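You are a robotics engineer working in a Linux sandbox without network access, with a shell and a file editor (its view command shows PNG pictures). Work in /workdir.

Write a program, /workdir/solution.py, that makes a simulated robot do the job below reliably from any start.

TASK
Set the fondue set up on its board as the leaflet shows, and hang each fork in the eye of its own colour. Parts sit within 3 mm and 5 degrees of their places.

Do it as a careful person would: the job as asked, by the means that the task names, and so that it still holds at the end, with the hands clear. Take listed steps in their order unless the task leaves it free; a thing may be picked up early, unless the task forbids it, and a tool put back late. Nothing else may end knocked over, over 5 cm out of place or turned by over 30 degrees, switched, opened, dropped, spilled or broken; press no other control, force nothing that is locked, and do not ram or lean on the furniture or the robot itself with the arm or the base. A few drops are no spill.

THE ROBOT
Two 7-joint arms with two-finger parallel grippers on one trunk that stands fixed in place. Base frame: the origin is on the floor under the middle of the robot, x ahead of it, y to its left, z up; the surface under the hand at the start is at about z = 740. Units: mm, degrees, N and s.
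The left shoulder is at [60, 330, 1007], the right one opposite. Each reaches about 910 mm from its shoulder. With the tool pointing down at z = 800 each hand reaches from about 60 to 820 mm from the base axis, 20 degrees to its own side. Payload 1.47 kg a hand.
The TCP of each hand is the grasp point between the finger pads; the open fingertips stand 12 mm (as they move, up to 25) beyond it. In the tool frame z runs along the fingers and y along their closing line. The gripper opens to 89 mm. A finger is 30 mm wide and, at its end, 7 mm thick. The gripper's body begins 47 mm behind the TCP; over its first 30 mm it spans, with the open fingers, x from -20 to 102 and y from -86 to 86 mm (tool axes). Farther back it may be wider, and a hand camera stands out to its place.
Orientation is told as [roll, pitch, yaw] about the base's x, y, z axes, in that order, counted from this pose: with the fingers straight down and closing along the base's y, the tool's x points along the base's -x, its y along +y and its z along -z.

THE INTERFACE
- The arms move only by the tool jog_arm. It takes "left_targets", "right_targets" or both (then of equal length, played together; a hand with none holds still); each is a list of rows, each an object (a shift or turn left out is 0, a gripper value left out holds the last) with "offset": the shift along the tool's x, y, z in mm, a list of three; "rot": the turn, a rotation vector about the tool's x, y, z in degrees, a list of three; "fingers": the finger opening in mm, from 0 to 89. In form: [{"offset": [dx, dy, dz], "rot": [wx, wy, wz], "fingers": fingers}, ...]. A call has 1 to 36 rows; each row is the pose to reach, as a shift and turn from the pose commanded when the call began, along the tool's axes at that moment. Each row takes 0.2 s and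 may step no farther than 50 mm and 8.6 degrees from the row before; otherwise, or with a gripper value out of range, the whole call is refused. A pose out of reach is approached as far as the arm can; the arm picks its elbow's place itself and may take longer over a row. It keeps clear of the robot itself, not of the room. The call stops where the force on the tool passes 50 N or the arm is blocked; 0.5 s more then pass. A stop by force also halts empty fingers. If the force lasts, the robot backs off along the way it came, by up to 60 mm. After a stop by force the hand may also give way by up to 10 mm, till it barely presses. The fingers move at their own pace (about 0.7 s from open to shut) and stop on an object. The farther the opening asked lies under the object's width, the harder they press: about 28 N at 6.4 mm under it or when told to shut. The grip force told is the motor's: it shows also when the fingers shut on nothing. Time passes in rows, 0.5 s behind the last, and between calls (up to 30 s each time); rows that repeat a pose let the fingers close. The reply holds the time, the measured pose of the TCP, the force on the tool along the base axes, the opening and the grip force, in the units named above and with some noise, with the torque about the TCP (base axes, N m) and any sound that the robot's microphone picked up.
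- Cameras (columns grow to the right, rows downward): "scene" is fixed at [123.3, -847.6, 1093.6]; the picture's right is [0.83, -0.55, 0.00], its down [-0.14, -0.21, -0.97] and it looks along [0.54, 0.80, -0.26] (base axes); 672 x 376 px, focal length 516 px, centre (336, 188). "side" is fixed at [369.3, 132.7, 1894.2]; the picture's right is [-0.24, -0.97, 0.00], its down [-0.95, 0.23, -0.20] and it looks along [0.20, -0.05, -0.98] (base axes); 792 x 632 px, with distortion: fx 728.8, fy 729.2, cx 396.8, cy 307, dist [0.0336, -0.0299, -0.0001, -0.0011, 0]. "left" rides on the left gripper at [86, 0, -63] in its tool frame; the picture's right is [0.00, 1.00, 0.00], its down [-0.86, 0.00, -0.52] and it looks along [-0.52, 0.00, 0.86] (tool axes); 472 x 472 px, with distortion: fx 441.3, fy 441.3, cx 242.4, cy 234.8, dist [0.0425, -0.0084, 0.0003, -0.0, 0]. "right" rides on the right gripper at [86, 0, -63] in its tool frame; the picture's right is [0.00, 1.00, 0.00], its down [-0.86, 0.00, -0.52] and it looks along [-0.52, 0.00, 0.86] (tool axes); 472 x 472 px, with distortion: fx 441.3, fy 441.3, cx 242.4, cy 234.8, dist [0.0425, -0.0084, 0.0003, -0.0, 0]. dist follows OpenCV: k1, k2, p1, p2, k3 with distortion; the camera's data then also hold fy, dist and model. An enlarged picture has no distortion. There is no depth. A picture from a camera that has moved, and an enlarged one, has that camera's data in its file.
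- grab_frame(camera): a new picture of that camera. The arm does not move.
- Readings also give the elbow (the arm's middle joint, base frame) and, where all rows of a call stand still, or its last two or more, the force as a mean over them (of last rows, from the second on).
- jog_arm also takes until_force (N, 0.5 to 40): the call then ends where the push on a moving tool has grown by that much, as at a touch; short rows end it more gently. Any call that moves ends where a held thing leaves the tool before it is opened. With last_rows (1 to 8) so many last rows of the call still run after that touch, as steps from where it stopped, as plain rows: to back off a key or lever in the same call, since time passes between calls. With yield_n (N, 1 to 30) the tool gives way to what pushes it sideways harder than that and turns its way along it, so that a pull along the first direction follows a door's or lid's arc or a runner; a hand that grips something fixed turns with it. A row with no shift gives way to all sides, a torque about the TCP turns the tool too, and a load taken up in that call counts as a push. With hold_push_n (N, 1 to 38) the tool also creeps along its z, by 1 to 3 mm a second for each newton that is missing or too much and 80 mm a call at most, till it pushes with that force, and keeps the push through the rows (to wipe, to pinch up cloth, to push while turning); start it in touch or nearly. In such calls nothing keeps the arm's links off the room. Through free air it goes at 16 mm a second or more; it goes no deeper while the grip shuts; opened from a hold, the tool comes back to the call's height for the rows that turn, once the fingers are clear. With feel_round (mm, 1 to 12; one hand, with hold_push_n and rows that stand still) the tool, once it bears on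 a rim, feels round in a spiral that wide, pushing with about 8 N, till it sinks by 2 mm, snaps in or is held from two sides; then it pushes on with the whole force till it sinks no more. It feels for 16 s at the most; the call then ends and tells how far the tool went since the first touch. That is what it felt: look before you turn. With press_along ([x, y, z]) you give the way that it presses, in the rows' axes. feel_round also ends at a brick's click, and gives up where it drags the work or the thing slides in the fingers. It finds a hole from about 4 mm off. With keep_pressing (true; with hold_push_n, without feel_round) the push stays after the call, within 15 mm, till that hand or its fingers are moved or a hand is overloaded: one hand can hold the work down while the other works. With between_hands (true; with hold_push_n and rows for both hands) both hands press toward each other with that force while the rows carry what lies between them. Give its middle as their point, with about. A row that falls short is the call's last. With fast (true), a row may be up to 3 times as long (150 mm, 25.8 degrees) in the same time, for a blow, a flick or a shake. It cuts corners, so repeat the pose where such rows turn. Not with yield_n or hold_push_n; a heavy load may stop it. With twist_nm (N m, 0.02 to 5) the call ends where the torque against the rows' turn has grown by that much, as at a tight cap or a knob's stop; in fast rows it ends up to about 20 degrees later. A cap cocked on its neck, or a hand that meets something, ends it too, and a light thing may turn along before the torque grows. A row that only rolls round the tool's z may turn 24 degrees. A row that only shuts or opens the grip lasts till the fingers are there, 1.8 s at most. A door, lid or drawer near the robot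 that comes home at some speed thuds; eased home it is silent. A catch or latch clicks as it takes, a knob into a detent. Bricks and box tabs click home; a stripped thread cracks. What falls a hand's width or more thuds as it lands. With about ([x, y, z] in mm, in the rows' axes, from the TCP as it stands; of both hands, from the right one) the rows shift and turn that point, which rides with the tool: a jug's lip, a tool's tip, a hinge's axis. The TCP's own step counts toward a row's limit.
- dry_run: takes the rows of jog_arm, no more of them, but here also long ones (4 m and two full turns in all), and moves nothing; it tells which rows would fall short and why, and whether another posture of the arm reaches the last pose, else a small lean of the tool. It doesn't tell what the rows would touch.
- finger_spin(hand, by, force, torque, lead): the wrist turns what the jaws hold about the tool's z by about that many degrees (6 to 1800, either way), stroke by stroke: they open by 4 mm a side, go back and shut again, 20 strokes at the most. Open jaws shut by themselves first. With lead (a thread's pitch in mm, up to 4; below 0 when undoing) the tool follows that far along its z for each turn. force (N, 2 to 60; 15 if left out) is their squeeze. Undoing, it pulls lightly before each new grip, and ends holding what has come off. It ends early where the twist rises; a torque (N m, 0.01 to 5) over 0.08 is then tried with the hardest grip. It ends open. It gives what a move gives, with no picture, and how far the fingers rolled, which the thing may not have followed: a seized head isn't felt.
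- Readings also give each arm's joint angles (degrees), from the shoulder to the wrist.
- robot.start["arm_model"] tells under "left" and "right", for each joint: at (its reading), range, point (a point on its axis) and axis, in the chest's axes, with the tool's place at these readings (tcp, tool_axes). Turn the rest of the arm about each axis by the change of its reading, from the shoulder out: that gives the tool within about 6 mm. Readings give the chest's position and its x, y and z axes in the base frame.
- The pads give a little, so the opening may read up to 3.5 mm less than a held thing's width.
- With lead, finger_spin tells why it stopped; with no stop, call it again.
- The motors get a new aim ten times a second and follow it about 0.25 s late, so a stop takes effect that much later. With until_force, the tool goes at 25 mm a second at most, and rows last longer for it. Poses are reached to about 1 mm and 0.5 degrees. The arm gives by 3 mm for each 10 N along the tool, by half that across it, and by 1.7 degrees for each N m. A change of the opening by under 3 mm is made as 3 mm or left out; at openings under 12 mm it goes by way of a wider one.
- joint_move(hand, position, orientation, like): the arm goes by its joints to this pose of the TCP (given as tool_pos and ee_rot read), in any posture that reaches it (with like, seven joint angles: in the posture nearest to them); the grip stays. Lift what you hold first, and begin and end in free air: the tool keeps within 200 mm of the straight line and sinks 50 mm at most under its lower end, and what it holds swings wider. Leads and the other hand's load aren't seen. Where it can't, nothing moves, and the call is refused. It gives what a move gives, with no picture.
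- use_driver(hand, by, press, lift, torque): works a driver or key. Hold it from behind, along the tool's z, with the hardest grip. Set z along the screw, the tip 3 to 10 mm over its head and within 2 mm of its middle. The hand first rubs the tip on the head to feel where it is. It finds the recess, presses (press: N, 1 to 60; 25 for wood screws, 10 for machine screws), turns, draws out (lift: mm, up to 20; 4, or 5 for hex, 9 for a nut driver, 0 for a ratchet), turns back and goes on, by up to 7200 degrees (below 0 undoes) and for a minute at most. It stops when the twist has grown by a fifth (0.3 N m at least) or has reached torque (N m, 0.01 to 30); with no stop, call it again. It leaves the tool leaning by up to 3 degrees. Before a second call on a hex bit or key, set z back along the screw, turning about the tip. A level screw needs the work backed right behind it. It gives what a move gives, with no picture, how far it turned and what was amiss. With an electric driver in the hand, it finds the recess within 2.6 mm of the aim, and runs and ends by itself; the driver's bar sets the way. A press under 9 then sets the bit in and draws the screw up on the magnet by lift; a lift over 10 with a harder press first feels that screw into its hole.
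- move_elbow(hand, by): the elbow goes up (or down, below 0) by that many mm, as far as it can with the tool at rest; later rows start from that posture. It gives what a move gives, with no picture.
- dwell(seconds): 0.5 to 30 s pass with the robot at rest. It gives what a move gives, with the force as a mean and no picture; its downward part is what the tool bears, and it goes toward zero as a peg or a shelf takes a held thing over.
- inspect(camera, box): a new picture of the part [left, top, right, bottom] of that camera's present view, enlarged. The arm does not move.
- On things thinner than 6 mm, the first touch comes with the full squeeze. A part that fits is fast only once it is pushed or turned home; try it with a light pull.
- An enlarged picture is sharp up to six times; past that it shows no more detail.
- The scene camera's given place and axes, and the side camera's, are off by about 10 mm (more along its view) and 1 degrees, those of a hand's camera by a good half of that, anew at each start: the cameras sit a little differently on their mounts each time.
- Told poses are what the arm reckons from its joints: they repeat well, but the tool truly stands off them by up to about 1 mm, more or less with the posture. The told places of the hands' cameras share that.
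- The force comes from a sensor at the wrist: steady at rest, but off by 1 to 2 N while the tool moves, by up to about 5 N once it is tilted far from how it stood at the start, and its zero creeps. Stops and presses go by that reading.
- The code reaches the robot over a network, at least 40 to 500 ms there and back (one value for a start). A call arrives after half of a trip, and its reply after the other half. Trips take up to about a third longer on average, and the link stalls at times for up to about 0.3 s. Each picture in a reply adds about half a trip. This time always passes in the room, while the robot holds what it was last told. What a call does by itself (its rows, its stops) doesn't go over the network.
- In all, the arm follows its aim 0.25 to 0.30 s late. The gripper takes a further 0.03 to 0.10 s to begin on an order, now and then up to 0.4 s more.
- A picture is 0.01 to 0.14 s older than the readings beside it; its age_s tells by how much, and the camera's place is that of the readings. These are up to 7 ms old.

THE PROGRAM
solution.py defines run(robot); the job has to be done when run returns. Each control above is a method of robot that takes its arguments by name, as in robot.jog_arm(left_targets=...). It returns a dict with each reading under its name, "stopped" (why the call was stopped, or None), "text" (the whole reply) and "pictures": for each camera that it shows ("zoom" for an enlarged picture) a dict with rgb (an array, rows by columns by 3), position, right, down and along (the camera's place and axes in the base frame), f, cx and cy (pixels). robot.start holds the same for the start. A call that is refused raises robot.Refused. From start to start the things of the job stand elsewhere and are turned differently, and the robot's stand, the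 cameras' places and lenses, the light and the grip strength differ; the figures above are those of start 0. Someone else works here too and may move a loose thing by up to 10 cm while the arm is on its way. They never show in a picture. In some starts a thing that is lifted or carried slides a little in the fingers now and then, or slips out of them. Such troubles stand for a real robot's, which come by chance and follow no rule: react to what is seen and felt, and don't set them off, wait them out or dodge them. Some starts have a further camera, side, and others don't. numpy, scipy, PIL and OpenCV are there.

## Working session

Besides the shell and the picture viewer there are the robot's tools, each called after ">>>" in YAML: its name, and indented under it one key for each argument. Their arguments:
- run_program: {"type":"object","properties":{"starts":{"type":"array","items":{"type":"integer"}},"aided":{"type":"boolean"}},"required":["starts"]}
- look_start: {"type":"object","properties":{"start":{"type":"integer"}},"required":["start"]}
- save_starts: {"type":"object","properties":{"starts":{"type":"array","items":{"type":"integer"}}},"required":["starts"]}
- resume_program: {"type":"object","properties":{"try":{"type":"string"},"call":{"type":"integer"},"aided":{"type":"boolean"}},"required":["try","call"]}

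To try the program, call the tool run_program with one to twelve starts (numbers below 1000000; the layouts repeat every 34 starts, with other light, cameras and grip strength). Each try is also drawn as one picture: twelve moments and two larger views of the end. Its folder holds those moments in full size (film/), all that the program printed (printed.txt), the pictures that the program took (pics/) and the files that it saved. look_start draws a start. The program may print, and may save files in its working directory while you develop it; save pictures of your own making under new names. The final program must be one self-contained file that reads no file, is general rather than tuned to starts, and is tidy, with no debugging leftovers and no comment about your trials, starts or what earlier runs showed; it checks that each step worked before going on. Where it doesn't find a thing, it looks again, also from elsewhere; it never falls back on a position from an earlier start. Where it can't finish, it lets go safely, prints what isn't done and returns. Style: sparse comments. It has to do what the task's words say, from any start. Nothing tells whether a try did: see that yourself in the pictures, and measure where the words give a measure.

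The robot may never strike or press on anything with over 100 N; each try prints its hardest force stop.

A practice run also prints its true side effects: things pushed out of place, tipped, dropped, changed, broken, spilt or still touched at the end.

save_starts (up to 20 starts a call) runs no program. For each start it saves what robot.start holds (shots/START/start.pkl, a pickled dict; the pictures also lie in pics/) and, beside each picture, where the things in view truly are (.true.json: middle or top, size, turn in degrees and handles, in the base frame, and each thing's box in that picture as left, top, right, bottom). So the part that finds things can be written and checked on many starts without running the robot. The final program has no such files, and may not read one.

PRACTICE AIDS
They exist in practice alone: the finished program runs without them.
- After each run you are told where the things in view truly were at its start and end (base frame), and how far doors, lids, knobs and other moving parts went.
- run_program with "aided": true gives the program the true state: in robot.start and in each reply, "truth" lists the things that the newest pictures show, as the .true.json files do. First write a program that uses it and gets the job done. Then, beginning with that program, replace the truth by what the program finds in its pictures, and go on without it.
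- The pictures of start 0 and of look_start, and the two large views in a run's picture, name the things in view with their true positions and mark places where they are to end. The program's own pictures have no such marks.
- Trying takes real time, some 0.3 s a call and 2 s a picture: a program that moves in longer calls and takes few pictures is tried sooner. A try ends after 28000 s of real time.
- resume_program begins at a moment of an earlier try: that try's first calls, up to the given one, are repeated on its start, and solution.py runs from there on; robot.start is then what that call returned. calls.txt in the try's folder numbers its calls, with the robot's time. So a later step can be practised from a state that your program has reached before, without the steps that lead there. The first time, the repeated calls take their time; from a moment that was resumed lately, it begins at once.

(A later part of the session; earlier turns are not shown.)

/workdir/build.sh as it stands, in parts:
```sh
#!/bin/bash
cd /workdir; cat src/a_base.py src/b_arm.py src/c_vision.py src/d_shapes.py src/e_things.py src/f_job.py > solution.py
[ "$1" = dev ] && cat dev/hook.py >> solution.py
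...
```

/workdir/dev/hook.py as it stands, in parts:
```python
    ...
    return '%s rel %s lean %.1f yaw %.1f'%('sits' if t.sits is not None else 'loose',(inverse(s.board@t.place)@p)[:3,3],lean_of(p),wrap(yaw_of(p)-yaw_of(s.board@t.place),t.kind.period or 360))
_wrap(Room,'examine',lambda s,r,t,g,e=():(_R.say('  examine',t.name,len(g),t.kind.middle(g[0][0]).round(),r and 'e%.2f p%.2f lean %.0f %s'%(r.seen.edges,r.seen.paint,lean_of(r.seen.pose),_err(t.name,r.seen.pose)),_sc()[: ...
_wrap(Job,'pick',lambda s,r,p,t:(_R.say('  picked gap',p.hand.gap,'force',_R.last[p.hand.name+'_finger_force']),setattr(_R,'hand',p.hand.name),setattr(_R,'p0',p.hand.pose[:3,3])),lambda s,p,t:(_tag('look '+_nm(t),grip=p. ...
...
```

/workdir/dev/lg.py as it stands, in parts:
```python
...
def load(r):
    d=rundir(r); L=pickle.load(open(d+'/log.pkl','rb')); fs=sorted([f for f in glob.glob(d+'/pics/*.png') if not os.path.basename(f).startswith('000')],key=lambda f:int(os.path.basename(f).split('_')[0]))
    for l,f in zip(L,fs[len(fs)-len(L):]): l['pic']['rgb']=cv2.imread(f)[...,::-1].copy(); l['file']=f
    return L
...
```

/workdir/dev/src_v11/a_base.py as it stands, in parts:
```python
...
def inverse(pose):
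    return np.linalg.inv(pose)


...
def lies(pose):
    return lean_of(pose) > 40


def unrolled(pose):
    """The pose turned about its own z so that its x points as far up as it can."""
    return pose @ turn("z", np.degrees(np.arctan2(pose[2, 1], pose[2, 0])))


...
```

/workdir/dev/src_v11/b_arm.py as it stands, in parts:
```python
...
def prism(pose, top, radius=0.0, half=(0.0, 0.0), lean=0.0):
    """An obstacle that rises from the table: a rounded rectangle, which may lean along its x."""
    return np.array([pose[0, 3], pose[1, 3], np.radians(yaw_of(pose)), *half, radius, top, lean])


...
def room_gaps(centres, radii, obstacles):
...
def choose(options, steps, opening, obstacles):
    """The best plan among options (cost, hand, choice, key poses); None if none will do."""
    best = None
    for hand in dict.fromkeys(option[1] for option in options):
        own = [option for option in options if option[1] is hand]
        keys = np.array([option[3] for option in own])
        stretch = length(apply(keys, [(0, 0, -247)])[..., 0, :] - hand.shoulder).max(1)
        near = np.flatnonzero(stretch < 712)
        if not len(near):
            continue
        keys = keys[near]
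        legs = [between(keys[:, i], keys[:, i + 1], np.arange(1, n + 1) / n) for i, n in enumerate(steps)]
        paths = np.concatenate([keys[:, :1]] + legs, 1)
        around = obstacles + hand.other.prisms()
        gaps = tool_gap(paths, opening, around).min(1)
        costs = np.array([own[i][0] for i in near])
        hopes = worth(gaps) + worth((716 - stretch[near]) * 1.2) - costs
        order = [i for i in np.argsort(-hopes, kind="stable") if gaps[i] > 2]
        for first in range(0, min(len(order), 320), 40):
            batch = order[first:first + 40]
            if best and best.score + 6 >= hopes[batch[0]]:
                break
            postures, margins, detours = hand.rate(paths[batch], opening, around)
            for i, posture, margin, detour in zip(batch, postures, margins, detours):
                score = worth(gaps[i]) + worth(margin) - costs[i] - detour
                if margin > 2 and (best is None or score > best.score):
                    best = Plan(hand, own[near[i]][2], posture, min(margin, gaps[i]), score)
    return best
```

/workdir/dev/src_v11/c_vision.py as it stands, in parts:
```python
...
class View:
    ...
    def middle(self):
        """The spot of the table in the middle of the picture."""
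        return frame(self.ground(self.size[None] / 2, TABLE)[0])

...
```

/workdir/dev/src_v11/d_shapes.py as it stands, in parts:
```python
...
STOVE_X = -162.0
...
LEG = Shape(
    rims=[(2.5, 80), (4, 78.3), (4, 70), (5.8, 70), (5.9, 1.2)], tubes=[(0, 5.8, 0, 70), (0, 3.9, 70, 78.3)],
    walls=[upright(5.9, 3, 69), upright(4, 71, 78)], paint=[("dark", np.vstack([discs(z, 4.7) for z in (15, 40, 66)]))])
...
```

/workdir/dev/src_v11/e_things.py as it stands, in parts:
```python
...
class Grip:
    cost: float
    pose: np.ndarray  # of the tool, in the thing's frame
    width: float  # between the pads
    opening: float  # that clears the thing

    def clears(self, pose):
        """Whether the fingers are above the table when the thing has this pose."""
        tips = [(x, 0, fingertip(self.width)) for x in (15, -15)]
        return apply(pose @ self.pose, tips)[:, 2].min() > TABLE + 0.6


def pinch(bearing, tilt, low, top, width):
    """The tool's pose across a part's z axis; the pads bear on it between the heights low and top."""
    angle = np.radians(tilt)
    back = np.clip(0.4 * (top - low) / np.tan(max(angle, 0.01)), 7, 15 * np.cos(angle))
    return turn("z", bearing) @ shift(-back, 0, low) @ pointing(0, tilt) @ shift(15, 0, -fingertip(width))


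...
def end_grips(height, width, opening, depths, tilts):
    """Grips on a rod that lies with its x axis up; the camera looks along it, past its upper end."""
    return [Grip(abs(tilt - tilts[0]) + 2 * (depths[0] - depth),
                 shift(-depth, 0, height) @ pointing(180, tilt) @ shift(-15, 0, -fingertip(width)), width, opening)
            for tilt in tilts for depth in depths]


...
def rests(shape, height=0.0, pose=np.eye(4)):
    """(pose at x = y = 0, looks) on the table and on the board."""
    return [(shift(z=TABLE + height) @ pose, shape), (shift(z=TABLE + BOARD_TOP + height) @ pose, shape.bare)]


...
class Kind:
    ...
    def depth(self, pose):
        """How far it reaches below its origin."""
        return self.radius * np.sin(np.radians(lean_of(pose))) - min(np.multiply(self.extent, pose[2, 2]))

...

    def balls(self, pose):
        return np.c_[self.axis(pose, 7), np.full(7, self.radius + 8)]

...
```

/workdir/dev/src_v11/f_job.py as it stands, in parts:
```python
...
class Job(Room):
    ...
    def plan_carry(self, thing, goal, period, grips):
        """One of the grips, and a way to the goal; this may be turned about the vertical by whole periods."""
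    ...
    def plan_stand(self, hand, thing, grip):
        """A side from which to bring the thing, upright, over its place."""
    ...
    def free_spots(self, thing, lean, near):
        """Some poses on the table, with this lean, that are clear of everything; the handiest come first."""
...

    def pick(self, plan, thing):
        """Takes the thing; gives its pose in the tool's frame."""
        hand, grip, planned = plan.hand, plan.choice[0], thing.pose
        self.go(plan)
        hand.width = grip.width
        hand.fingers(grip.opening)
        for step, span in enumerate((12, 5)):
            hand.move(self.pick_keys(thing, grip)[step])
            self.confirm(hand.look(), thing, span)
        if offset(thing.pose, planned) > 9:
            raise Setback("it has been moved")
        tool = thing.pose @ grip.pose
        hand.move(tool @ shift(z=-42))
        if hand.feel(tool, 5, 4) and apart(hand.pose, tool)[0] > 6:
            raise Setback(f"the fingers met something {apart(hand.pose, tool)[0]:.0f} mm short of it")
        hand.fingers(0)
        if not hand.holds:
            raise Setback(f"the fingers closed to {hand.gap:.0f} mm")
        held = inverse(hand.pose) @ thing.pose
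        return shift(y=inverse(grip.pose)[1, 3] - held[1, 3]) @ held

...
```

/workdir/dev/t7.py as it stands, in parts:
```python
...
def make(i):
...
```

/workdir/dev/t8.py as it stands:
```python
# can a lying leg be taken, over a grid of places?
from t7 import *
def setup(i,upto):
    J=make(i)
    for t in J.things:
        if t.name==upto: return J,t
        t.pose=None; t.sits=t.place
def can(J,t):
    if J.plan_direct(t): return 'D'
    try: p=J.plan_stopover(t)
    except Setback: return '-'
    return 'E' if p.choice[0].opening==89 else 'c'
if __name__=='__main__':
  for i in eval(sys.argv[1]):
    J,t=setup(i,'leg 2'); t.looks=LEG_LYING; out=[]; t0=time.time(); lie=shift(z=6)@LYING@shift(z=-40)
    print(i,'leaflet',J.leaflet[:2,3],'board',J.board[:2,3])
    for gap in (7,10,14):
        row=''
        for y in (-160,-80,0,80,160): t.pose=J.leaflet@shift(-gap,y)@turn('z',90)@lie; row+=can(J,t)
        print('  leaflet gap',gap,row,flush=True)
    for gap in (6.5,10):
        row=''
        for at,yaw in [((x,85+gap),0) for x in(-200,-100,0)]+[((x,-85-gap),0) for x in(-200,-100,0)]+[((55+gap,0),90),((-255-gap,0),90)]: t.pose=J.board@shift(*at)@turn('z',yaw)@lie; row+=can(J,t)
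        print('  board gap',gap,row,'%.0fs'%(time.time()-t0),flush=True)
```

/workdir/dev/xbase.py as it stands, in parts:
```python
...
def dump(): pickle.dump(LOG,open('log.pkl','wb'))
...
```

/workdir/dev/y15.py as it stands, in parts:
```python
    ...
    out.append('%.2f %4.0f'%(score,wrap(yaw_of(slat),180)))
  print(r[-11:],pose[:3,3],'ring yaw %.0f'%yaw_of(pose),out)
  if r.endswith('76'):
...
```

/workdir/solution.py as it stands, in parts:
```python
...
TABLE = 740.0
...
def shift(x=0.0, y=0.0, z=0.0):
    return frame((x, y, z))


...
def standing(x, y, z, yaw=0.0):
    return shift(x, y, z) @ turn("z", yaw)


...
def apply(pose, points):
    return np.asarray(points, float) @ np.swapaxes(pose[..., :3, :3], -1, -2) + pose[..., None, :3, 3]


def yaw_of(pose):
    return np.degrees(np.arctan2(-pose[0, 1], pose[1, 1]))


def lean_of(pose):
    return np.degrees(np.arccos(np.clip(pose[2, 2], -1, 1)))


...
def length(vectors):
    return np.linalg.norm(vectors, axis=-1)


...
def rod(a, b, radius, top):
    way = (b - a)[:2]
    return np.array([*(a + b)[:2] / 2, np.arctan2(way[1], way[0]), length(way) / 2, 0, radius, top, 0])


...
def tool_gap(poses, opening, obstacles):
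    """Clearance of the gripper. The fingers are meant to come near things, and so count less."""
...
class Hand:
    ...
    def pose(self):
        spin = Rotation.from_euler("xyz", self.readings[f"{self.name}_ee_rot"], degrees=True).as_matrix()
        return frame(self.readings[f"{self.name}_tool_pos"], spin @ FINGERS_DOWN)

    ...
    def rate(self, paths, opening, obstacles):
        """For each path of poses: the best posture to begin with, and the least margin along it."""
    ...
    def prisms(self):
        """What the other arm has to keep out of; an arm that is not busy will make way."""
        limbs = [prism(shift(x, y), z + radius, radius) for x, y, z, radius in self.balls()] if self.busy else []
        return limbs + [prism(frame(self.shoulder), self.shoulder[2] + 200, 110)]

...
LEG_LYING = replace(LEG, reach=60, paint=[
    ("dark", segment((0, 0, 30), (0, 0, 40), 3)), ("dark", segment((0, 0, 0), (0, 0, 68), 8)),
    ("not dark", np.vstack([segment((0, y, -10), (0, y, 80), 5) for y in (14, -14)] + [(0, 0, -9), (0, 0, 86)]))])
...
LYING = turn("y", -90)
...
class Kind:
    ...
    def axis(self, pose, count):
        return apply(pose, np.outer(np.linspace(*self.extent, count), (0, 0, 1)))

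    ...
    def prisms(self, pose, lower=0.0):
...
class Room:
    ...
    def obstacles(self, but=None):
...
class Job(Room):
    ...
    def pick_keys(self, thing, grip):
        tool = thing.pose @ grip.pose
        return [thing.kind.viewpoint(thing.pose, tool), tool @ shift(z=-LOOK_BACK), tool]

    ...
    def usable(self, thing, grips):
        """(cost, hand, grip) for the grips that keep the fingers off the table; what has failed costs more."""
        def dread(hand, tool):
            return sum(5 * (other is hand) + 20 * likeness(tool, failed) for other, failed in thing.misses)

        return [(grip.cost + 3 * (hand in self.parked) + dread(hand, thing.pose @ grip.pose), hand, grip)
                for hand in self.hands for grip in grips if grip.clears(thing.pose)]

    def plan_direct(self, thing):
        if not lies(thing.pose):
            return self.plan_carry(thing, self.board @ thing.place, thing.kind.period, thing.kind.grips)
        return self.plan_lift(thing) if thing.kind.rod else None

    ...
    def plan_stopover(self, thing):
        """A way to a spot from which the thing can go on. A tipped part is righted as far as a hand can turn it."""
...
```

```bash
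cd /workdir/dev && cat > q2.py <<'E'
from t8 import *
import solution as S
J,t=setup(757,'leg 2'); t.looks=LEG_LYING; print(J.leaflet[:2,3],yaw_of(J.leaflet))
lie=shift(z=6)@LYING@shift(z=-40)
t.pose=standing(787,-87,TABLE,-36+180)@lie; print(t.kind.axis(t.pose,2))
t0=time.time(); print(J.plan_direct(t),J.plan_stopover(t),time.time()-t0)
obs=J.obstacles(but=t)
for fam in t.kind.lying_grips+[t.kind.rod.end_grips]:
  for c,h,g in J.usable(t,fam):
    keys=np.array(J.pick_keys(t,g)); st=length(apply(keys,[(0,0,-247)])[:,0]-h.shoulder)
    tool=keys[-1]
    if st[-1]>730: continue
    gaps=tool_gap(keys,g.opening,obs)
    if gaps[-1]<-25: continue
    q,m,_=h.rate(keys[None,1:],g.opening,obs+h.other.prisms())
    print(h.name,'op',g.opening,'tilt %.0f bearing %.0f'%(180-lean_of(tool),yaw_of(tool)+180),'h %.0f'%g.pose[2,3],'stretch',st.round(),'gaps',gaps.round(),'m',m.round())
E
python q2.py
```

```text
[857. -48.] -11.000000000000004
[[ 755.  -63.  746.]
 [ 819. -111.  746.]]
None None 2.5777552127838135
left op 28 tilt 30 bearing 324 h 28 stretch [662. 670. 704.] gaps [89. -1.  1.] m [18.]
left op 28 tilt 45 bearing 324 h 21 stretch [581. 597. 649.] gaps [ 77.  -7. -12.] m [30.]
left op 28 tilt 30 bearing 324 h 29 stretch [662. 670. 704.] gaps [89. -1.  1.] m [18.]
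left op 28 tilt 45 bearing 324 h 21 stretch [581. 597. 649.] gaps [ 77.  -7. -12.] m [30.]
left op 28 tilt 30 bearing 324 h 13 stretch [662. 655. 689.] gaps [89. -7. -8.] m [30.]
left op 28 tilt 45 bearing 324 h 6 stretch [581. 582. 634.] gaps [ 77.  -1. -13.] m [30.]
left op 28 tilt 30 bearing 324 h 14 stretch [662. 656. 690.] gaps [89. -7. -8.] m [30.]
left op 28 tilt 45 bearing 324 h 6 stretch [581. 582. 634.] gaps [ 77.  -1. -13.] m [30.]
left op 28 tilt 30 bearing 324 h 48 stretch [662. 690. 724.] gaps [89. 14. 17.] m [-1.]
left op 28 tilt 45 bearing 324 h 41 stretch [581. 617. 669.] gaps [77. -8. -5.] m [21.]
left op 28 tilt 30 bearing 324 h 49 stretch [662. 690. 724.] gaps [89. 14. 17.] m [-1.]
left op 28 tilt 45 bearing 324 h 41 stretch [581. 617. 669.] gaps [77. -7. -5.] m [22.]
right op 28 tilt 15 bearing 324 h 29 stretch [728. 719. 725.] gaps [106.  28.  22.] m [-1.]
right op 28 tilt 30 bearing 324 h 28 stretch [685. 683. 697.] gaps [89. -1.  1.] m [30.]
right op 28 tilt 45 bearing 324 h 21 stretch [654. 656. 676.] gaps [ 77.  -7. -12.] m [22.]
right op 28 tilt 15 bearing 324 h 29 stretch [728. 720. 725.] gaps [106.  29.  22.] m [-1.]
right op 28 tilt 30 bearing 324 h 29 stretch [685. 683. 697.] gaps [89. -1.  1.] m [30.]
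right op 28 tilt 45 bearing 324 h 21 stretch [654. 656. 676.] gaps [ 77.  -7. -12.] m [23.]
right op 28 tilt 15 bearing 324 h 14 stretch [728. 712. 718.] gaps [106.  15.   9.] m [16.]
right op 28 tilt 30 bearing 324 h 13 stretch [685. 677. 690.] gaps [89. -7. -8.] m [30.]
right op 28 tilt 45 bearing 324 h 6 stretch [654. 651. 670.] gaps [ 77.  -1. -13.] m [30.]
right op 28 tilt 15 bearing 324 h 14 stretch [728. 712. 718.] gaps [106.  16.   9.] m [16.]
right op 28 tilt 30 bearing 324 h 14 stretch [685. 677. 691.] gaps [89. -7. -8.] m [30.]
right op 28 tilt 45 bearing 324 h 6 stretch [654. 651. 670.] gaps [ 77.  -1. -13.] m [30.]
right op 28 tilt 30 bearing 324 h 48 stretch [685. 691. 706.] gaps [89. 14. 17.] m [25.]
right op 28 tilt 45 bearing 324 h 41 stretch [654. 662. 683.] gaps [77. -8. -5.] m [14.]
right op 28 tilt 30 bearing 324 h 49 stretch [685. 691. 706.] gaps [89. 14. 17.] m [25.]
right op 28 tilt 45 bearing 324 h 41 stretch [654. 662. 683.] gaps [77. -7. -5.] m [15.]
right op 89 tilt 8 bearing 54 h 40 stretch [739. 725. 730.] gaps [111.  22.  -3.] m [-1.]
right op 89 tilt 8 bearing 54 h 40 stretch [739. 723. 727.] gaps [111.  18.  -6.] m [-1.]
right op 89 tilt 14 bearing 54 h 40 stretch [709. 716. 727.] gaps [100.  34.  38.] m [-1.]
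right op 89 tilt 14 bearing 54 h 40 stretch [709. 714. 725.] gaps [100.  30.  32.] m [-1.]
right op 89 tilt 14 bearing 54 h 40 stretch [709. 712. 722.] gaps [100.  26.  26.] m [5.]
right op 89 tilt 14 bearing 54 h 40 stretch [709. 709. 720.] gaps [100.  21.  19.] m [11.]
right op 89 tilt 14 bearing 54 h 40 stretch [709. 707. 718.] gaps [100.  17.  14.] m [15.]
right op 89 tilt 14 bearing 54 h 40 stretch [709. 705. 715.] gaps [100.  13.   8.] m [18.]
right op 89 tilt 14 bearing 54 h 40 stretch [709. 702. 713.] gaps [100.   9.   3.] m [20.]
right op 89 tilt 14 bearing 54 h 40 stretch [709. 700. 711.] gaps [100.   6.  -2.] m [22.]
right op 89 tilt 14 bearing 54 h 40 stretch [709. 698. 708.] gaps [100.   2.  -5.] m [24.]
right op 89 tilt 20 bearing 54 h 40 stretch [679. 690. 706.] gaps [94. 13. 32.] m [25.]
right op 89 tilt 20 bearing 54 h 40 stretch [679. 687. 704.] gaps [94.  9. 26.] m [26.]
right op 89 tilt 20 bearing 54 h 40 stretch [679. 685. 702.] gaps [94.  5. 20.] m [28.]
right op 89 tilt 20 bearing 54 h 40 stretch [679. 683. 699.] gaps [94.  1. 14.] m [30.]
right op 89 tilt 20 bearing 54 h 40 stretch [679. 681. 697.] gaps [94. -3.  9.] m [30.]
right op 89 tilt 20 bearing 54 h 40 stretch [679. 678. 695.] gaps [94. -6.  3.] m [30.]
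right op 89 tilt 28 bearing 54 h 40 stretch [643. 656. 680.] gaps [ 72. -12.  17.] m [21.]
right op 89 tilt 28 bearing 54 h 40 stretch [643. 654. 678.] gaps [ 72. -16.  15.] m [22.]
right op 89 tilt 28 bearing 54 h 40 stretch [643. 652. 676.] gaps [ 72. -19.  12.] m [22.]
right op 89 tilt 28 bearing 54 h 40 stretch [643. 650. 674.] gaps [ 72. -23.   7.] m [23.]
right op 89 tilt 38 bearing 54 h 40 stretch [601. 620. 652.] gaps [ 43. -32.   1.] m [10.]
right op 89 tilt 38 bearing 54 h 40 stretch [601. 618. 650.] gaps [ 43. -32.  -1.] m [12.]
right op 89 tilt 38 bearing 54 h 40 stretch [601. 616. 648.] gaps [ 43. -32.  -3.] m [15.]
right op 89 tilt 50 bearing 54 h 40 stretch [561. 586. 627.] gaps [ 30. -32. -11.] m [15.]
right op 89 tilt 50 bearing 54 h 40 stretch [561. 584. 625.] gaps [ 30. -32. -12.] m [15.]
right op 89 tilt 58 bearing 54 h 40 stretch [540. 572. 615.] gaps [ 29. -37. -14.] m [6.]
right op 89 tilt 58 bearing 54 h 40 stretch [540. 570. 613.] gaps [ 29. -40. -18.] m [8.]
```

```bash
cd /workdir/dev && cat > q3.py <<'E'
from t8 import *
import solution as S
J,t=setup(757,'leg 2'); t.looks=LEG_LYING
lie=shift(z=6)@LYING@shift(z=-40)
t.pose=standing(787,-87,TABLE,-36+180)@lie
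ch=S.choose
def spy(options,steps,opening,obstacles):
    r=ch(options,steps,opening,obstacles)
    if not options: print('no options'); return r
    keys=np.array([o[3] for o in options]); sh=np.array([o[1].shoulder for o in options])
    st=length(apply(keys,[(0,0,-247)])[...,0,:]-sh[:,None]); g=tool_gap(keys,opening,obstacles)
    sc=np.minimum(712-st.max(1),g.min(1)-2); i=sc.argmax()
    print(len(options),'op',opening,'ok',(sc>0).sum(),r is not None,options[i][1].name,'end',options[i][2][2][:2,3]); print('   st',st[i].round()); print('   g ',g[i].round()); print('   ',options[i][2][1][:,:3,3].round().astype(int).tolist())
    return r
S.choose=spy
J.plan_stopover(t)
E
python q3.py
```

```text
(no output)
```

```bash
cd /workdir/dev && head -12 vt.py; sed -i 's/^import solution as S/import sys; S=sys.modules[Job.__module__]; print(S)/' q3.py; python q3.py
```

```text
import sys,time; sys.path[:0]=['/workdir/dev']
from lg import *
exec(''.join(open('/workdir/src/'+f).read() for f in ('a_base.py','b_arm.py','c_vision.py','d_shapes.py','e_things.py','f_job.py')))
np.set_printoptions(precision=2,suppress=True,linewidth=190)
class FH:
    def __init__(s,n): s.name=n; s.mount=np.eye(4); s.balance=np.ones(3,np.float32)
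def views(run,want=None):
    L=load(run); H={n:FH(n) for n in('left','right')}; V=[]
    for l in L:
        if want and not any(w in l['tag'] for w in want): continue
        h=H[l['hand']]; r=l['read']; h.gap=r[h.name+'_finger_gap']; h.pose=frame(r[h.name+'_tool_pos'])
        v=View(l['pic'],h); v.tag=l['tag']; v.l=l; V.append(v)
<module 'vt' from '/workdir/dev/vt.py'>
384 op 28 ok 0 False left end [550. 390.]
   st [662. 670. 704. 720. 694. 669. 660. 654. 640. 630. 614. 593. 589. 611. 651.]
   g  [ 89.  -1.   1. 149. 165. 127. 165. 198. 168. 158. 143. 140.   3.  54. 201.]
    [[755, -63, 921], [745, 0, 921], [727, 60, 871], [702, 117, 871], [673, 173, 871], [641, 226, 821], [609, 280, 841], [578, 334, 841], [550, 390, 841]]
736 op 89 ok 0 False right end [550. 390.]
   st [818. 807. 797. 815. 822. 810. 801. 790. 776. 780. 794. 823. 818. 814. 824.]
   g  [145.  66.  30. 167. 160. 117. 129. 147. 149. 177. 151. 144.  44.  83. 224.]
    [[755, -63, 921], [745, 0, 921], [727, 60, 871], [702, 117, 871], [673, 173, 871], [641, 226, 821], [609, 280, 841], [578, 334, 841], [550, 390, 841]]
384 op 28 ok 0 False left end [550. 420.]
   st [662. 670. 704. 720. 692. 661. 646. 633. 615. 607. 599. 597. 593. 615. 655.]
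   g  [ 89.  -1.   1. 149. 165. 119. 165. 205. 151. 155. 141. 138.  -4.  54. 201.]
    [[755, -63, 921], [743, 3, 921], [719, 64, 871], [688, 122, 871], [652, 178, 871], [617, 235, 811], [586, 293, 841], [562, 354, 841], [550, 420, 841]]
736 op 89 ok 0 False left end [550. 420.]
   st [845. 840. 837. 845. 747. 639. 544. 466. 414. 412. 447. 512. 512. 524. 562.]
   g  [ 43. -32.   1. 127. 114.  77. 110. 177. 135. 147. 127. 123.  21.  54. 215.]
    [[755, -63, 921], [743, 3, 921], [719, 64, 871], [688, 122, 871], [652, 178, 871], [617, 235, 811], [586, 293, 841], [562, 354, 841], [550, 420, 841]]
384 op 28 ok 0 False left end [430. 360.]
   st [662. 670. 704. 720. 688. 654. 632. 609. 575. 542. 506. 467. 467. 489. 532.]
   g  [ 89.  -1.   1. 149. 170. 111. 167. 209. 162. 111. 111. 149.  73. 124. 240.]
    [[755, -63, 921], [741, 10, 921], [714, 73, 871], [675, 127, 871], [628, 176, 871], [577, 220, 811], [525, 264, 791], [474, 310, 791], [430, 360, 799]]
736 op 89 ok 0 False right end [430. 360.]
   st [780. 762. 759. 778. 779. 760. 746. 732. 717. 720. 739. 775. 773. 774. 779.]
   g  [130.  51.   0. 151. 189. 114. 124. 152. 133. 116. 116. 152.  81. 141. 294.]
    [[755, -63, 921], [741, 10, 921], [714, 73, 871], [675, 127, 871], [628, 176, 871], [577, 220, 811], [525, 264, 791], [474, 310, 791], [430, 360, 799]]
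384 op 28 ok 0 False left end [400. 330.]
   st [662. 670. 704. 720. 684. 650. 630. 609. 574. 538. 492. 436. 436. 458. 502.]
   g  [ 89.  -1.   1. 149. 168. 112. 169. 212. 162. 111. 111. 151.  74. 124. 274.]
    [[755, -63, 921], [738, 10, 921], [710, 74, 871], [673, 130, 871], [627, 178, 871], [576, 221, 811], [520, 260, 791], [461, 296, 791], [400, 330, 799]]
736 op 89 ok 0 False right end [400. 330.]
   st [776. 757. 754. 774. 770. 752. 740. 730. 716. 715. 724. 740. 739. 740. 744.]
   g  [124.  42.  -9. 147. 136. 105. 126. 188. 154. 116. 116. 153.  86. 142. 292.]
    [[755, -63, 921], [738, 10, 921], [710, 74, 871], [673, 130, 871], [627, 178, 871], [576, 221, 811], [520, 260, 791], [461, 296, 791], [400, 330, 799]]
384 op 28 ok 0 False right end [ 520. -480.]
   st [685. 683. 697. 713. 691. 670. 648. 627. 590. 575. 569. 576. 575. 597. 637.]
   g  [ 89.  -1.   1. 151. 141. 143. 146. 159. 117. 126. 134. 149.  75. 128. 273.]
    [[755, -63, 921], [723, -114, 921], [689, -163, 921], [653, -212, 921], [618, -261, 921], [585, -311, 801], [557, -363, 801], [534, -419, 801], [520, -480, 801]]
736 op 89 ok 0 False right end [ 520. -480.]
   st [679. 681. 697. 715. 650. 589. 536. 493. 434. 415. 412. 426. 425. 423. 447.]
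   g  [ 94.  -3.   9. 143. 132. 132. 137. 167. 128. 128. 128. 140.  64. 115. 270.]
    [[755, -63, 921], [723, -114, 921], [689, -163, 921], [653, -212, 921], [618, -261, 921], [585, -311, 801], [557, -363, 801], [534, -419, 801], [520, -480, 801]]
384 op 28 ok 0 False right end [ 670. -450.]
   st [728. 712. 718. 739. 712. 697. 693. 691. 701. 707. 694. 673. 671. 684. 694.]
   g  [106.  15.   9. 157. 175. 170. 165. 135. 169. 198. 151. 173. 102. 165. 294.]
    [[755, -63, 921], [763, -116, 921], [766, -167, 921], [764, -217, 911], [756, -266, 861], [743, -314, 861], [724, -361, 861], [700, -406, 801], [670, -450, 801]]
736 op 89 ok 0 False right end [ 670. -450.]
   st [679. 681. 697. 715. 688. 663. 639. 611. 598. 589. 576. 572. 571. 571. 591.]
   g  [ 94.  -3.   9. 143. 141. 150. 158. 132. 139. 172. 135. 137.  59. 113. 265.]
    [[755, -63, 921], [763, -116, 921], [766, -167, 921], [764, -217, 911], [756, -266, 861], [743, -314, 861], [724, -361, 861], [700, -406, 801], [670, -450, 801]]
384 op 28 ok 0 False left end [400. 390.]
   st [662. 670. 704. 720. 659. 617. 578. 557. 540. 520. 489. 440. 440. 462. 505.]
   g  [ 89.  -1.   1. 149. 145. 192. 164. 180. 162. 111. 132. 173.  94. 144. 252.]
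    [[755, -63, 921], [699, -16, 921], [653, 39, 921], [613, 100, 871], [577, 163, 841], [541, 226, 811], [502, 287, 791], [456, 342, 791], [400, 390, 799]]
736 op 89 ok 0 False right end [400. 390.]
   st [780. 777. 774. 793. 748. 719. 695. 690. 699. 719. 746. 773. 772. 773. 794.]
   g  [130.  76.  31. 163. 163. 136.  93. 118. 136. 116. 128. 166.  86. 154. 309.]
    [[755, -63, 921], [699, -16, 921], [653, 39, 921], [613, 100, 871], [577, 163, 841], [541, 226, 811], [502, 287, 791], [456, 342, 791], [400, 390, 799]]
384 op 28 ok 0 False left end [520. 480.]
   st [662. 670. 704. 720. 682. 637. 605. 575. 547. 536. 546. 579. 576. 597. 637.]
   g  [ 89.  -1.   1. 149. 165. 113. 173. 226. 161. 111. 141. 133.  28.  58. 205.]
    [[755, -63, 921], [734, 8, 921], [696, 72, 871], [647, 132, 871], [596, 190, 861], [550, 251, 811], [517, 317, 791], [504, 393, 831], [520, 480, 831]]
736 op 89 ok 0 False left end [520. 480.]
   st [845. 840. 837. 845. 737. 615. 504. 408. 346. 347. 410. 517. 518. 533. 576.]
   g  [ 43. -32.   1. 127. 113.  67. 127. 210. 135. 118. 158. 151.  68. 121. 268.]
    [[755, -63, 921], [734, 8, 921], [696, 72, 871], [647, 132, 871], [596, 190, 861], [550, 251, 811], [517, 317, 791], [504, 393, 831], [520, 480, 831]]
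```

```bash
cd /workdir/dev && cat > mc0.py <<'E'
# make drop samples: (layout, thing name, pose, rest index)
from t8 import *
rng=np.random.default_rng(int(sys.argv[1])); out=[]
for i in range(int(sys.argv[1]),34,2):
    J=make(i)
    for t in J.things:
        k=t.kind
        if t.name in('stove ring','pot','splash guard') or (k.hangs and rng.random()<0.6):
            t.pose=None; t.sits=t.place; continue
        p=J.plan_direct(t)
        if p is not None:
            way=np.array([w[:3,3] for w in p.choice[1]]) if not k.hangs else np.linspace(t.pose[:3,3],(J.board@t.place)[:3,3],9)
            obs=J.obstacles(but=t); n=0
            for _ in range(400):
                s=rng.uniform(0,8); a=way[int(s)]+(way[int(s)+1]-way[int(s)])*(s%1); xy=a[:2]+rng.normal(size=2)*45
                rel=apply(inverse(J.board),[(*xy,0)])[0]; on=abs(rel[1])<75 and -245<rel[0]<45
                R_=[(j,r) for j,(r,l) in enumerate(k.rests) if (j>0 or not k.rod) and (lies(r) or not k.rod)]
                R_=[(j,r) for j,r in R_ if (j%2==(0 if k.rod else 1))==on]
                j,r=R_[rng.integers(len(R_))]
                P=standing(*xy,0,rng.uniform(0,360))@r
                ax=k.axis(P,9); rad=k.radius if not k.hangs else 4
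                ob=obs[1:] if on else obs
                if on: ob=[prism(J.board,TABLE+145,10)]+ob[1:]+[prism(J.board@shift(STOVE_X),TABLE+26,35)]
                else: ob=[ob[0],prism(J.board,TABLE+145,10)]+ob[2:]
                if room_gaps(ax*(1,1,0),rad,ob).min()<0 or xy[0]<J.brink+20: continue
                out.append((i,t.name,P,j,on)); n+=1
                if n>=(2 if k.shape is LEG else 1): break
        t.pose=None; t.sits=t.place
pickle.dump(out,open('mc%s.pkl'%sys.argv[1],'wb')); print(len(out))
E
cat > mc1.py <<'E'
from t8 import *
import copy as _c
def state(i,name,cache={}):
    if i not in cache: cache[i]=make(i)
    J=_c.copy(cache[i]); J.things=[replace(t,misses=[]) for t in J.things]
    for t in J.things:
        if t.name==name: return J,t
        t.pose=None; t.sits=t.place
def chain(J,t):
    s=''
    for _ in range(4):
        if J.plan_direct(t): return s+'D'
        p=J.plan_stopover(t)
        if not p: return s+'-'
        s+='s'; t.pose=t.kind.unrolled(p.choice[2])
    return s+'-'
if __name__=='__main__':
    part,tag=sys.argv[1:3]; S=pickle.load(open('mc%s.pkl'%part,'rb')); res={}
    only=None
    if len(sys.argv)>3: only={k for k,v in pickle.load(open('mcr_%s_%s.pkl'%(sys.argv[3],part),'rb')).items() if v.endswith('-')}
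    for n,(i,name,P,j,on) in enumerate(S):
        if only is not None and n not in only: continue
        J,t=state(i,name); t.pose=t.kind.unrolled(P); t.looks=t.kind.rests[j][1]; t0=time.time()
        res[n]=r=chain(J,t); m=t.kind.middle(P); rel=apply(inverse(J.board),[m])[0]
        if r.endswith('-') or only is not None: print(part,n,i,name,r,'on' if on else '','lean %.0f'%lean_of(P),m[:2].round(),'rel',rel[:2].round(),'yaw %.0f'%yaw_of(P),'%.0fs'%(time.time()-t0),flush=True)
    pickle.dump(res,open('mcr_%s_%s.pkl'%(tag,part),'wb')); print(len(res),'fail',sum(v.endswith('-') for v in res.values()))
E
export OMP_NUM_THREADS=1 OPENBLAS_NUM_THREADS=1; time (python mc0.py 0 & python mc0.py 1; wait); (python mc1.py 0 a > mca0.txt & python mc1.py 1 a > mca1.txt; wait) ; cat mca0.txt mca1.txt
```

```text
188
160
Still running in the background as job /tmp/bash_jobs.1000/4ce3e7eeb8bf (pid 15835).
real	2m8.117s
user	4m6.154s
sys	0m0.563s
```

```bash
cd /workdir/dev && cat mca0.txt mca1.txt; python - <<'E'
import pickle,collections
C=collections.Counter();F=collections.Counter()
for p in '01':
    S=pickle.load(open(f'mc{p}.pkl','rb')); R=pickle.load(open(f'mcr_a_{p}.pkl','rb'))
    for n,s in enumerate(S):
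        k='leg' if 'leg' in s[1] else 'fork' if 'fork' in s[1] else s[1]; k=(k,s[4]); C[k]+=1; F[k]+=R[n].endswith('-')
for k in sorted(C): print(k,F[k],C[k])
E
```

```text
0 6 0 leg 2 -  lean 90 [ 635. -187.] rel [ 74. -54.] yaw 4 3s
0 10 0 green fork - on lean 90 [ 734. -150.] rel [43. 46.] yaw -32 3s
0 36 6 leg 1 -  lean 90 [ 797. -284.] rel [277. 127.] yaw -27 9s
0 37 6 leg 1 -  lean 90 [ 903. -160.] rel [152. 231.] yaw 119 3s
0 39 6 leg 2 -  lean 90 [ 795. -137.] rel [131. 122.] yaw 51 3s
0 48 8 snuffer ssss-  lean 129 [ 762. -389.] rel [189. 152.] yaw 17 69s
0 66 12 snuffer -  lean 129 [ 856. -192.] rel [142. 196.] yaw -78 6s
0 78 14 leg 1 -  lean 90 [ 665. -286.] rel [233.  42.] yaw 130 7s
0 79 14 leg 1 -  lean 90 [ 761. -216.] rel [159. 135.] yaw -150 3s
0 90 16 leg 1 - on lean 90 [ 697. -121.] rel [15. 57.] yaw -174 3s
0 97 16 red fork -  lean 90 [ 741. -178.] rel [ 71. 102.] yaw -86 2s
0 104 18 leg 1 -  lean 90 [790. -96.] rel [-12. 128.] yaw 128 3s
0 115 20 leg 1 -  lean 90 [879. -80.] rel [ 36. 243.] yaw 126 2s
0 116 20 leg 1 -  lean 90 [ 711. -130.] rel [77. 71.] yaw 23 3s
0 129 22 leg 2 -  lean 90 [ 789. -282.] rel [-429.  -58.] yaw 5 2s
0 130 22 leg 3 -  lean 90 [ 731. -273.] rel [-416.   -1.] yaw 99 3s
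0 137 24 leg 2 -  lean 90 [ 845. -252.] rel [152. 251.] yaw -96 3s
0 148 26 snuffer -  lean 129 [ 872. -149.] rel [ 49. 212.] yaw 65 6s
0 150 26 leg 1 -  lean 90 [ 739. -174.] rel [74. 79.] yaw -158 3s
0 155 26 green fork -  lean 90 [ 605. -221.] rel [121. -55.] yaw -166 3s
0 160 28 burner cover ssss-  lean 180 [ 386. -252.] rel [  49. -234.] yaw 169 14s
0 174 30 leg 2 -  lean 90 [ 810. -185.] rel [ 80. 303.] yaw 56 2s
188 fail 22
1 38 7 leg 3 -  lean 90 [ 673. -304.] rel [199.  11.] yaw 125 4s
1 39 7 leg 3 -  lean 90 [ 688. -298.] rel [193.  26.] yaw 119 4s
1 47 9 leg 1 -  lean 90 [ 782. -294.] rel [178. 146.] yaw -88 3s
1 74 15 leg 1 -  lean 90 [ 835. -340.] rel [184. 125.] yaw 156 2s
1 82 17 leg 1 -  lean 90 [ 778. -125.] rel [ 62. 199.] yaw -16 6s
1 83 17 leg 1 -  lean 90 [ 775. -231.] rel [168. 196.] yaw -88 6s
1 91 19 snuffer ssss-  lean 180 [ 830. -357.] rel [196. 149.] yaw -121 23s
1 100 21 snuffer ssss-  lean 180 [ 819. -353.] rel [220. 268.] yaw -145 14s
1 101 21 leg 1 -  lean 90 [704.  20.] rel [-161.  185.] yaw 174 3s
1 102 21 leg 1 -  lean 90 [ 763. -178.] rel [ 41. 227.] yaw 122 2s
1 106 23 snuffer -  lean 129 [ 802. -230.] rel [180. 192.] yaw 88 6s
1 107 23 leg 1 -  lean 90 [ 832. -267.] rel [217. 222.] yaw -128 4s
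1 108 23 leg 1 -  lean 90 [ 745. -283.] rel [233. 135.] yaw 78 8s
1 129 27 leg 1 -  lean 90 [ 891. -311.] rel [188. 275.] yaw 65 2s
1 134 29 leg 1 -  lean 90 [ 798. -179.] rel [179. 188.] yaw -79 5s
1 135 29 leg 1 -  lean 90 [ 740. -248.] rel [248. 130.] yaw -80 9s
1 139 29 leg 3 -  lean 90 [ 600. -179.] rel [179. -10.] yaw 69 3s
1 145 31 snuffer ssss-  lean 129 [ 727. -355.] rel [296.  39.] yaw 101 15s
1 148 31 leg 2 -  lean 90 [ 656. -302.] rel [240. -29.] yaw -41 3s
1 153 33 snuffer ssss-  lean 129 [ 623. -408.] rel [354. -24.] yaw 134 19s
1 155 33 leg 1 -  lean 90 [ 910. -133.] rel [ 64. 248.] yaw -141 2s
1 158 33 leg 3 -  lean 90 [ 810. -232.] rel [168. 154.] yaw -60 2s
1 159 33 leg 3 -  lean 90 [ 910. -153.] rel [ 84. 249.] yaw -102 2s
160 fail 23
('burner bowl', np.False_) 0 23
('burner bowl', np.True_) 0 1
('burner cover', np.False_) 1 22
('burner cover', np.True_) 0 3
('fork', np.False_) 2 68
('fork', np.True_) 1 3
('fuel tin', np.False_) 0 20
('leg', np.False_) 32 169
('leg', np.True_) 1 5
('snuffer', np.False_) 8 34
```

```bash
cd /workdir && python - <<'E'
def sub(p,old,new):
    s=open(p).read(); assert s.count(old)==1,(p,old); open(p,'w').write(s.replace(old,new))
sub('src/b_arm.py','stretch < 712','stretch < 720')
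sub('src/e_things.py','''    opening: float  # that clears the thing
''','''    opening: float  # that clears the thing
    rough: bool = False  # the thing turns as it likes between the closing pads, so the width is a guess
''')
sub('src/e_things.py','''    def balls(self, pose):
''','''    def rough_grips(self, pose):
        """Families of grips that take a lying thing askew."""
        def family(points, bearings, width, opening):
            floor, yaw = pose[2, 3] - self.depth(pose), yaw_of(pose)
            return [Grip(0.3 * tilt, inverse(pose) @ standing(x, y, floor, yaw) @ pinch(bearing, tilt, 1.5, 12, width),
                         width, opening, True)
                    for x, y, _ in points for bearing in bearings for tilt in (0, 12, 24, 36, 48, 58)]

        if not self.rod:
            span = np.hypot(2 * self.radius, self.extent[1])
            return [family([self.middle(pose)], range(-180, 180, 15), 0.7 * span, min(span + 12, 89))]
        points = apply(pose, [(0, 0, self.centre + along) for along in (-24, -8, 8, 24)])
        return [family(points, (skew, -skew, 180 + skew, 180 - skew), 12, 22 + 0.8 * skew) for skew in (0, 15, 30, 45)]

    def balls(self, pose):
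''')
sub('src/f_job.py','''    def pick(self, plan, thing):
''','''    def plan_rescue(self, thing):
        """Any way of getting a lying thing out of a corner and onto open table."""
        kind, pose = thing.kind, thing.pose
        tries = itertools.product([*kind.lying_grips, *kind.rough_grips(pose)], self.free_spots(thing, lean_of(pose), pose))
        return next(filter(None, (self.plan_carry(thing, goal, 0, grips) for grips, goal in tries)), None)

    def pick(self, plan, thing):
''')
E
cd dev && python - <<'E'
s=open('mc1.py').read()
s=s.replace('''        if not p: return s+'-'
        s+='s'; t.pose=t.kind.unrolled(p.choice[2])
''','''        c='s'
        if not p and lies(t.pose): p=J.plan_rescue(t); c='R%.0f'%p.choice[0].opening if p and p.choice[0].rough else 'r'
        if not p: return s+'-'
        s+=c; P=t.kind.unrolled(p.choice[2]); l=lean_of(P)
        if not t.kind.rod and l<45: P=standing(*P[:2,3],TABLE,yaw_of(P))
        elif t.name=='snuffer' and abs(l-90)<5: P=standing(*P[:2,3],0,yaw_of(P))@t.kind.rests[2][0]
        t.pose=P
''').replace('range(4)','range(5)')
open('mc1.py','w').write(s)
E
export OMP_NUM_THREADS=1 OPENBLAS_NUM_THREADS=1; (python mc1.py 0 b a > mcb0.txt & python mc1.py 1 b a > mcb1.txt; wait) ; cat mcb0.txt mcb1.txt
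```

```text
0 6 0 leg 2 -  lean 90 [ 635. -187.] rel [ 74. -54.] yaw 4 24s
0 10 0 green fork - on lean 90 [ 734. -150.] rel [43. 46.] yaw -32 15s
0 36 6 leg 1 rD  lean 90 [ 797. -284.] rel [277. 127.] yaw -27 10s
0 37 6 leg 1 rrrrr-  lean 90 [ 903. -160.] rel [152. 231.] yaw 119 54s
0 39 6 leg 2 R34D  lean 90 [ 795. -137.] rel [131. 122.] yaw 51 9s
0 48 8 snuffer sssss-  lean 129 [ 762. -389.] rel [189. 152.] yaw 17 96s
0 66 12 snuffer -  lean 129 [ 856. -192.] rel [142. 196.] yaw -78 11s
0 78 14 leg 1 rrrrr-  lean 90 [ 665. -286.] rel [233.  42.] yaw 130 61s
0 79 14 leg 1 R34rrrr-  lean 90 [ 761. -216.] rel [159. 135.] yaw -150 55s
0 90 16 leg 1 - on lean 90 [ 697. -121.] rel [15. 57.] yaw -174 18s
0 97 16 red fork rsD  lean 90 [ 741. -178.] rel [ 71. 102.] yaw -86 7s
0 104 18 leg 1 R34sD  lean 90 [790. -96.] rel [-12. 128.] yaw 128 10s
0 115 20 leg 1 -  lean 90 [879. -80.] rel [ 36. 243.] yaw 126 12s
0 116 20 leg 1 -  lean 90 [ 711. -130.] rel [77. 71.] yaw 23 19s
0 129 22 leg 2 R22D  lean 90 [ 789. -282.] rel [-429.  -58.] yaw 5 7s
0 130 22 leg 3 -  lean 90 [ 731. -273.] rel [-416.   -1.] yaw 99 23s
0 137 24 leg 2 R46sD  lean 90 [ 845. -252.] rel [152. 251.] yaw -96 10s
0 148 26 snuffer -  lean 129 [ 872. -149.] rel [ 49. 212.] yaw 65 9s
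0 150 26 leg 1 R22sD  lean 90 [ 739. -174.] rel [74. 79.] yaw -158 9s
0 155 26 green fork R58D  lean 90 [ 605. -221.] rel [121. -55.] yaw -166 14s
0 160 28 burner cover sssss-  lean 180 [ 386. -252.] rel [  49. -234.] yaw 169 20s
0 174 30 leg 2 -  lean 90 [ 810. -185.] rel [ 80. 303.] yaw 56 13s
22 fail 14
1 38 7 leg 3 R22D  lean 90 [ 673. -304.] rel [199.  11.] yaw 125 10s
1 39 7 leg 3 -  lean 90 [ 688. -298.] rel [193.  26.] yaw 119 22s
1 47 9 leg 1 -  lean 90 [ 782. -294.] rel [178. 146.] yaw -88 14s
1 74 15 leg 1 R34sD  lean 90 [ 835. -340.] rel [184. 125.] yaw 156 10s
1 82 17 leg 1 sD  lean 90 [ 778. -125.] rel [ 62. 199.] yaw -16 1s
1 83 17 leg 1 sD  lean 90 [ 775. -231.] rel [168. 196.] yaw -88 1s
1 91 19 snuffer sssss-  lean 180 [ 830. -357.] rel [196. 149.] yaw -121 33s
1 100 21 snuffer sssss-  lean 180 [ 819. -353.] rel [220. 268.] yaw -145 19s
1 101 21 leg 1 -  lean 90 [704.  20.] rel [-161.  185.] yaw 174 16s
1 102 21 leg 1 -  lean 90 [ 763. -178.] rel [ 41. 227.] yaw 122 13s
1 106 23 snuffer -  lean 129 [ 802. -230.] rel [180. 192.] yaw 88 10s
1 107 23 leg 1 rrrrr-  lean 90 [ 832. -267.] rel [217. 222.] yaw -128 50s
1 108 23 leg 1 rrrrr-  lean 90 [ 745. -283.] rel [233. 135.] yaw 78 57s
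1 129 27 leg 1 R34D  lean 90 [ 891. -311.] rel [188. 275.] yaw 65 8s
1 134 29 leg 1 rrrrr-  lean 90 [ 798. -179.] rel [179. 188.] yaw -79 59s
1 135 29 leg 1 rrrrr-  lean 90 [ 740. -248.] rel [248. 130.] yaw -80 48s
1 139 29 leg 3 R22D  lean 90 [ 600. -179.] rel [179. -10.] yaw 69 11s
1 145 31 snuffer ssD  lean 129 [ 727. -355.] rel [296.  39.] yaw 101 14s
1 148 31 leg 2 R22sD  lean 90 [ 656. -302.] rel [240. -29.] yaw -41 12s
1 153 33 snuffer ssD  lean 129 [ 623. -408.] rel [354. -24.] yaw 134 19s
1 155 33 leg 1 -  lean 90 [ 910. -133.] rel [ 64. 248.] yaw -141 12s
1 158 33 leg 3 R34D  lean 90 [ 810. -232.] rel [168. 154.] yaw -60 8s
1 159 33 leg 3 -  lean 90 [ 910. -153.] rel [ 84. 249.] yaw -102 11s
23 fail 13
```

```bash
cd /workdir/dev && cat > q4.py <<'E'
from mc1 import *
for part,n in [(0,37),(0,78),(1,107),(1,134)]:
    i,name,P,j,on=pickle.load(open('mc%s.pkl'%part,'rb'))[n]
    J,t=state(i,name); t.pose=t.kind.unrolled(P); t.looks=t.kind.rests[j][1]
    print(i,name,'place',(J.board@t.place)[:2,3],'leaflet',J.leaflet[:2,3],'brink',J.brink)
    print(' stand',[(h.name,180-lean_of(g.pose),(lambda p:p and round(p.margin))(J.plan_stand(h,t,g))) for h in J.hands for g in t.kind.rod.end_grips[::2]])
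    for goal in J.free_spots(t,90,P):
        t.pose=goal; p=J.plan_direct(t); print('  ',goal[:2,3],p and (p.hand.name,round(p.margin)))
for part,n in [(0,48),(0,160),(1,91),(1,100)]:
    i,name,P,j,on=pickle.load(open('mc%s.pkl'%part,'rb'))[n]
    J,t=state(i,name); t.pose=t.kind.unrolled(P); t.looks=t.kind.rests[j][1]
    print(i,name,[g[:2,3] for g in J.free_spots(t,lean_of(P),P)])
    for _ in range(2):
        p=J.plan_stopover(t); t.pose=t.kind.unrolled(p.choice[2]); print('   ',p.hand.name,t.pose[:3,3],lean_of(t.pose),yaw_of(t.pose))
E
python q4.py
```

```text
6 leg 1 place [740. 157.] leaflet [845. 120.] brink 282
 stand [('left', np.float64(52.0), 30), ('left', np.float64(48.0), 29), ('left', np.float64(56.0), 30), ('left', np.float64(59.999999999999986), 30), ('left', np.float64(44.0), 30), ('right', np.float64(52.0), None), ('right', np.float64(48.0), None), ('right', np.float64(56.0), None), ('right', np.float64(59.999999999999986), None), ('right', np.float64(44.0), 4)]
   [ 550. -390.] None
   [ 490. -390.] None
   [ 640. -390.] None
   [ 670. -390.] None
   [ 580. -450.] None
   [ 430. -390.] None
   [ 400. -330.] None
   [ 430. -420.] None
14 leg 1 place [699. 108.] leaflet [828.  24.] brink 282
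 stand [('left', np.float64(52.0), 30), ('left', np.float64(48.0), 30), ('left', np.float64(56.0), 30), ('left', np.float64(59.999999999999986), 30), ('left', np.float64(44.0), 30), ('right', np.float64(52.0), None), ('right', np.float64(48.0), None), ('right', np.float64(56.0), None), ('right', np.float64(59.999999999999986), None), ('right', np.float64(44.0), 4)]
   [ 580. -420.] None
   [ 520. -450.] None
   [ 490. -450.] None
   [ 460. -450.] None
   [ 520. -480.] None
   [ 430. -450.] None
   [ 640. -480.] None
   [ 400. -450.] None
23 leg 1 place [672. 112.] leaflet [796.  29.] brink 282
 stand [('left', np.float64(52.0), 30), ('left', np.float64(48.0), 30), ('left', np.float64(56.0), 30), ('left', np.float64(59.999999999999986), 30), ('left', np.float64(44.0), 30), ('right', np.float64(52.0), None), ('right', np.float64(48.0), None), ('right', np.float64(56.0), None), ('right', np.float64(59.999999999999986), None), ('right', np.float64(44.0), 5)]
   [ 610. -420.] None
   [ 520. -450.] None
   [ 490. -450.] None
   [ 610. -480.] None
   [ 490. -480.] None
   [ 550. -510.] None
   [ 640. -510.] None
   [ 400. -450.] None
29 leg 1 place [672. 162.] leaflet [726. 124.] brink 282
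 stand [('left', np.float64(52.0), 30), ('left', np.float64(48.0), 30), ('left', np.float64(56.0), 30), ('left', np.float64(59.999999999999986), 30), ('left', np.float64(44.0), 30), ('right', np.float64(52.0), None), ('right', np.float64(48.0), None), ('right', np.float64(56.0), None), ('right', np.float64(59.999999999999986), None), ('right', np.float64(44.0), None)]
   [ 550. -390.] None
   [ 640. -360.] None
   [ 520. -420.] None
   [ 460. -390.] None
   [ 550. -450.] None
   [ 610. -450.] None
   [ 640. -450.] None
   [ 460. -450.] None
8 snuffer [array([520., 330.]), array([520., 360.]), array([490., 360.]), array([460., 360.]), array([460., 390.]), array([400., 300.]), array([520., 450.]), array([400., 390.])]
    right [400. 300. 770.] 129.0 5.440356551560444e-16
    left [520. 330. 770.] 129.0 1.2139268008798891e-15
28 burner cover [array([400., 330.]), array([ 670., -540.]), array([670., 480.]), array([490., 540.]), array([430., 540.]), array([640., 540.])]
    left [400. 330. 754.] 180.0 -0.0
    left [400. 330. 754.] 180.0 -0.0
19 snuffer [array([ 400., -360.]), array([460., 360.]), array([ 430., -540.]), array([400., 360.]), array([400., 390.]), array([490., 480.]), array([550., 510.]), array([460., 510.])]
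    right [ 400. -360.  764.] 180.0 -0.0
    right [ 400. -360.  764.] 180.0 -0.0
21 snuffer [array([ 640., -450.]), array([ 670., -510.]), array([670., 300.]), array([400., 390.]), array([460., 480.]), array([460., 510.]), array([670., 510.]), array([610., 540.])]
    right [ 640. -450.  764.] 180.0 1.4124500153760508e-30
    right [ 640. -450.  764.] 180.0 -8.827812596100317e-32
```

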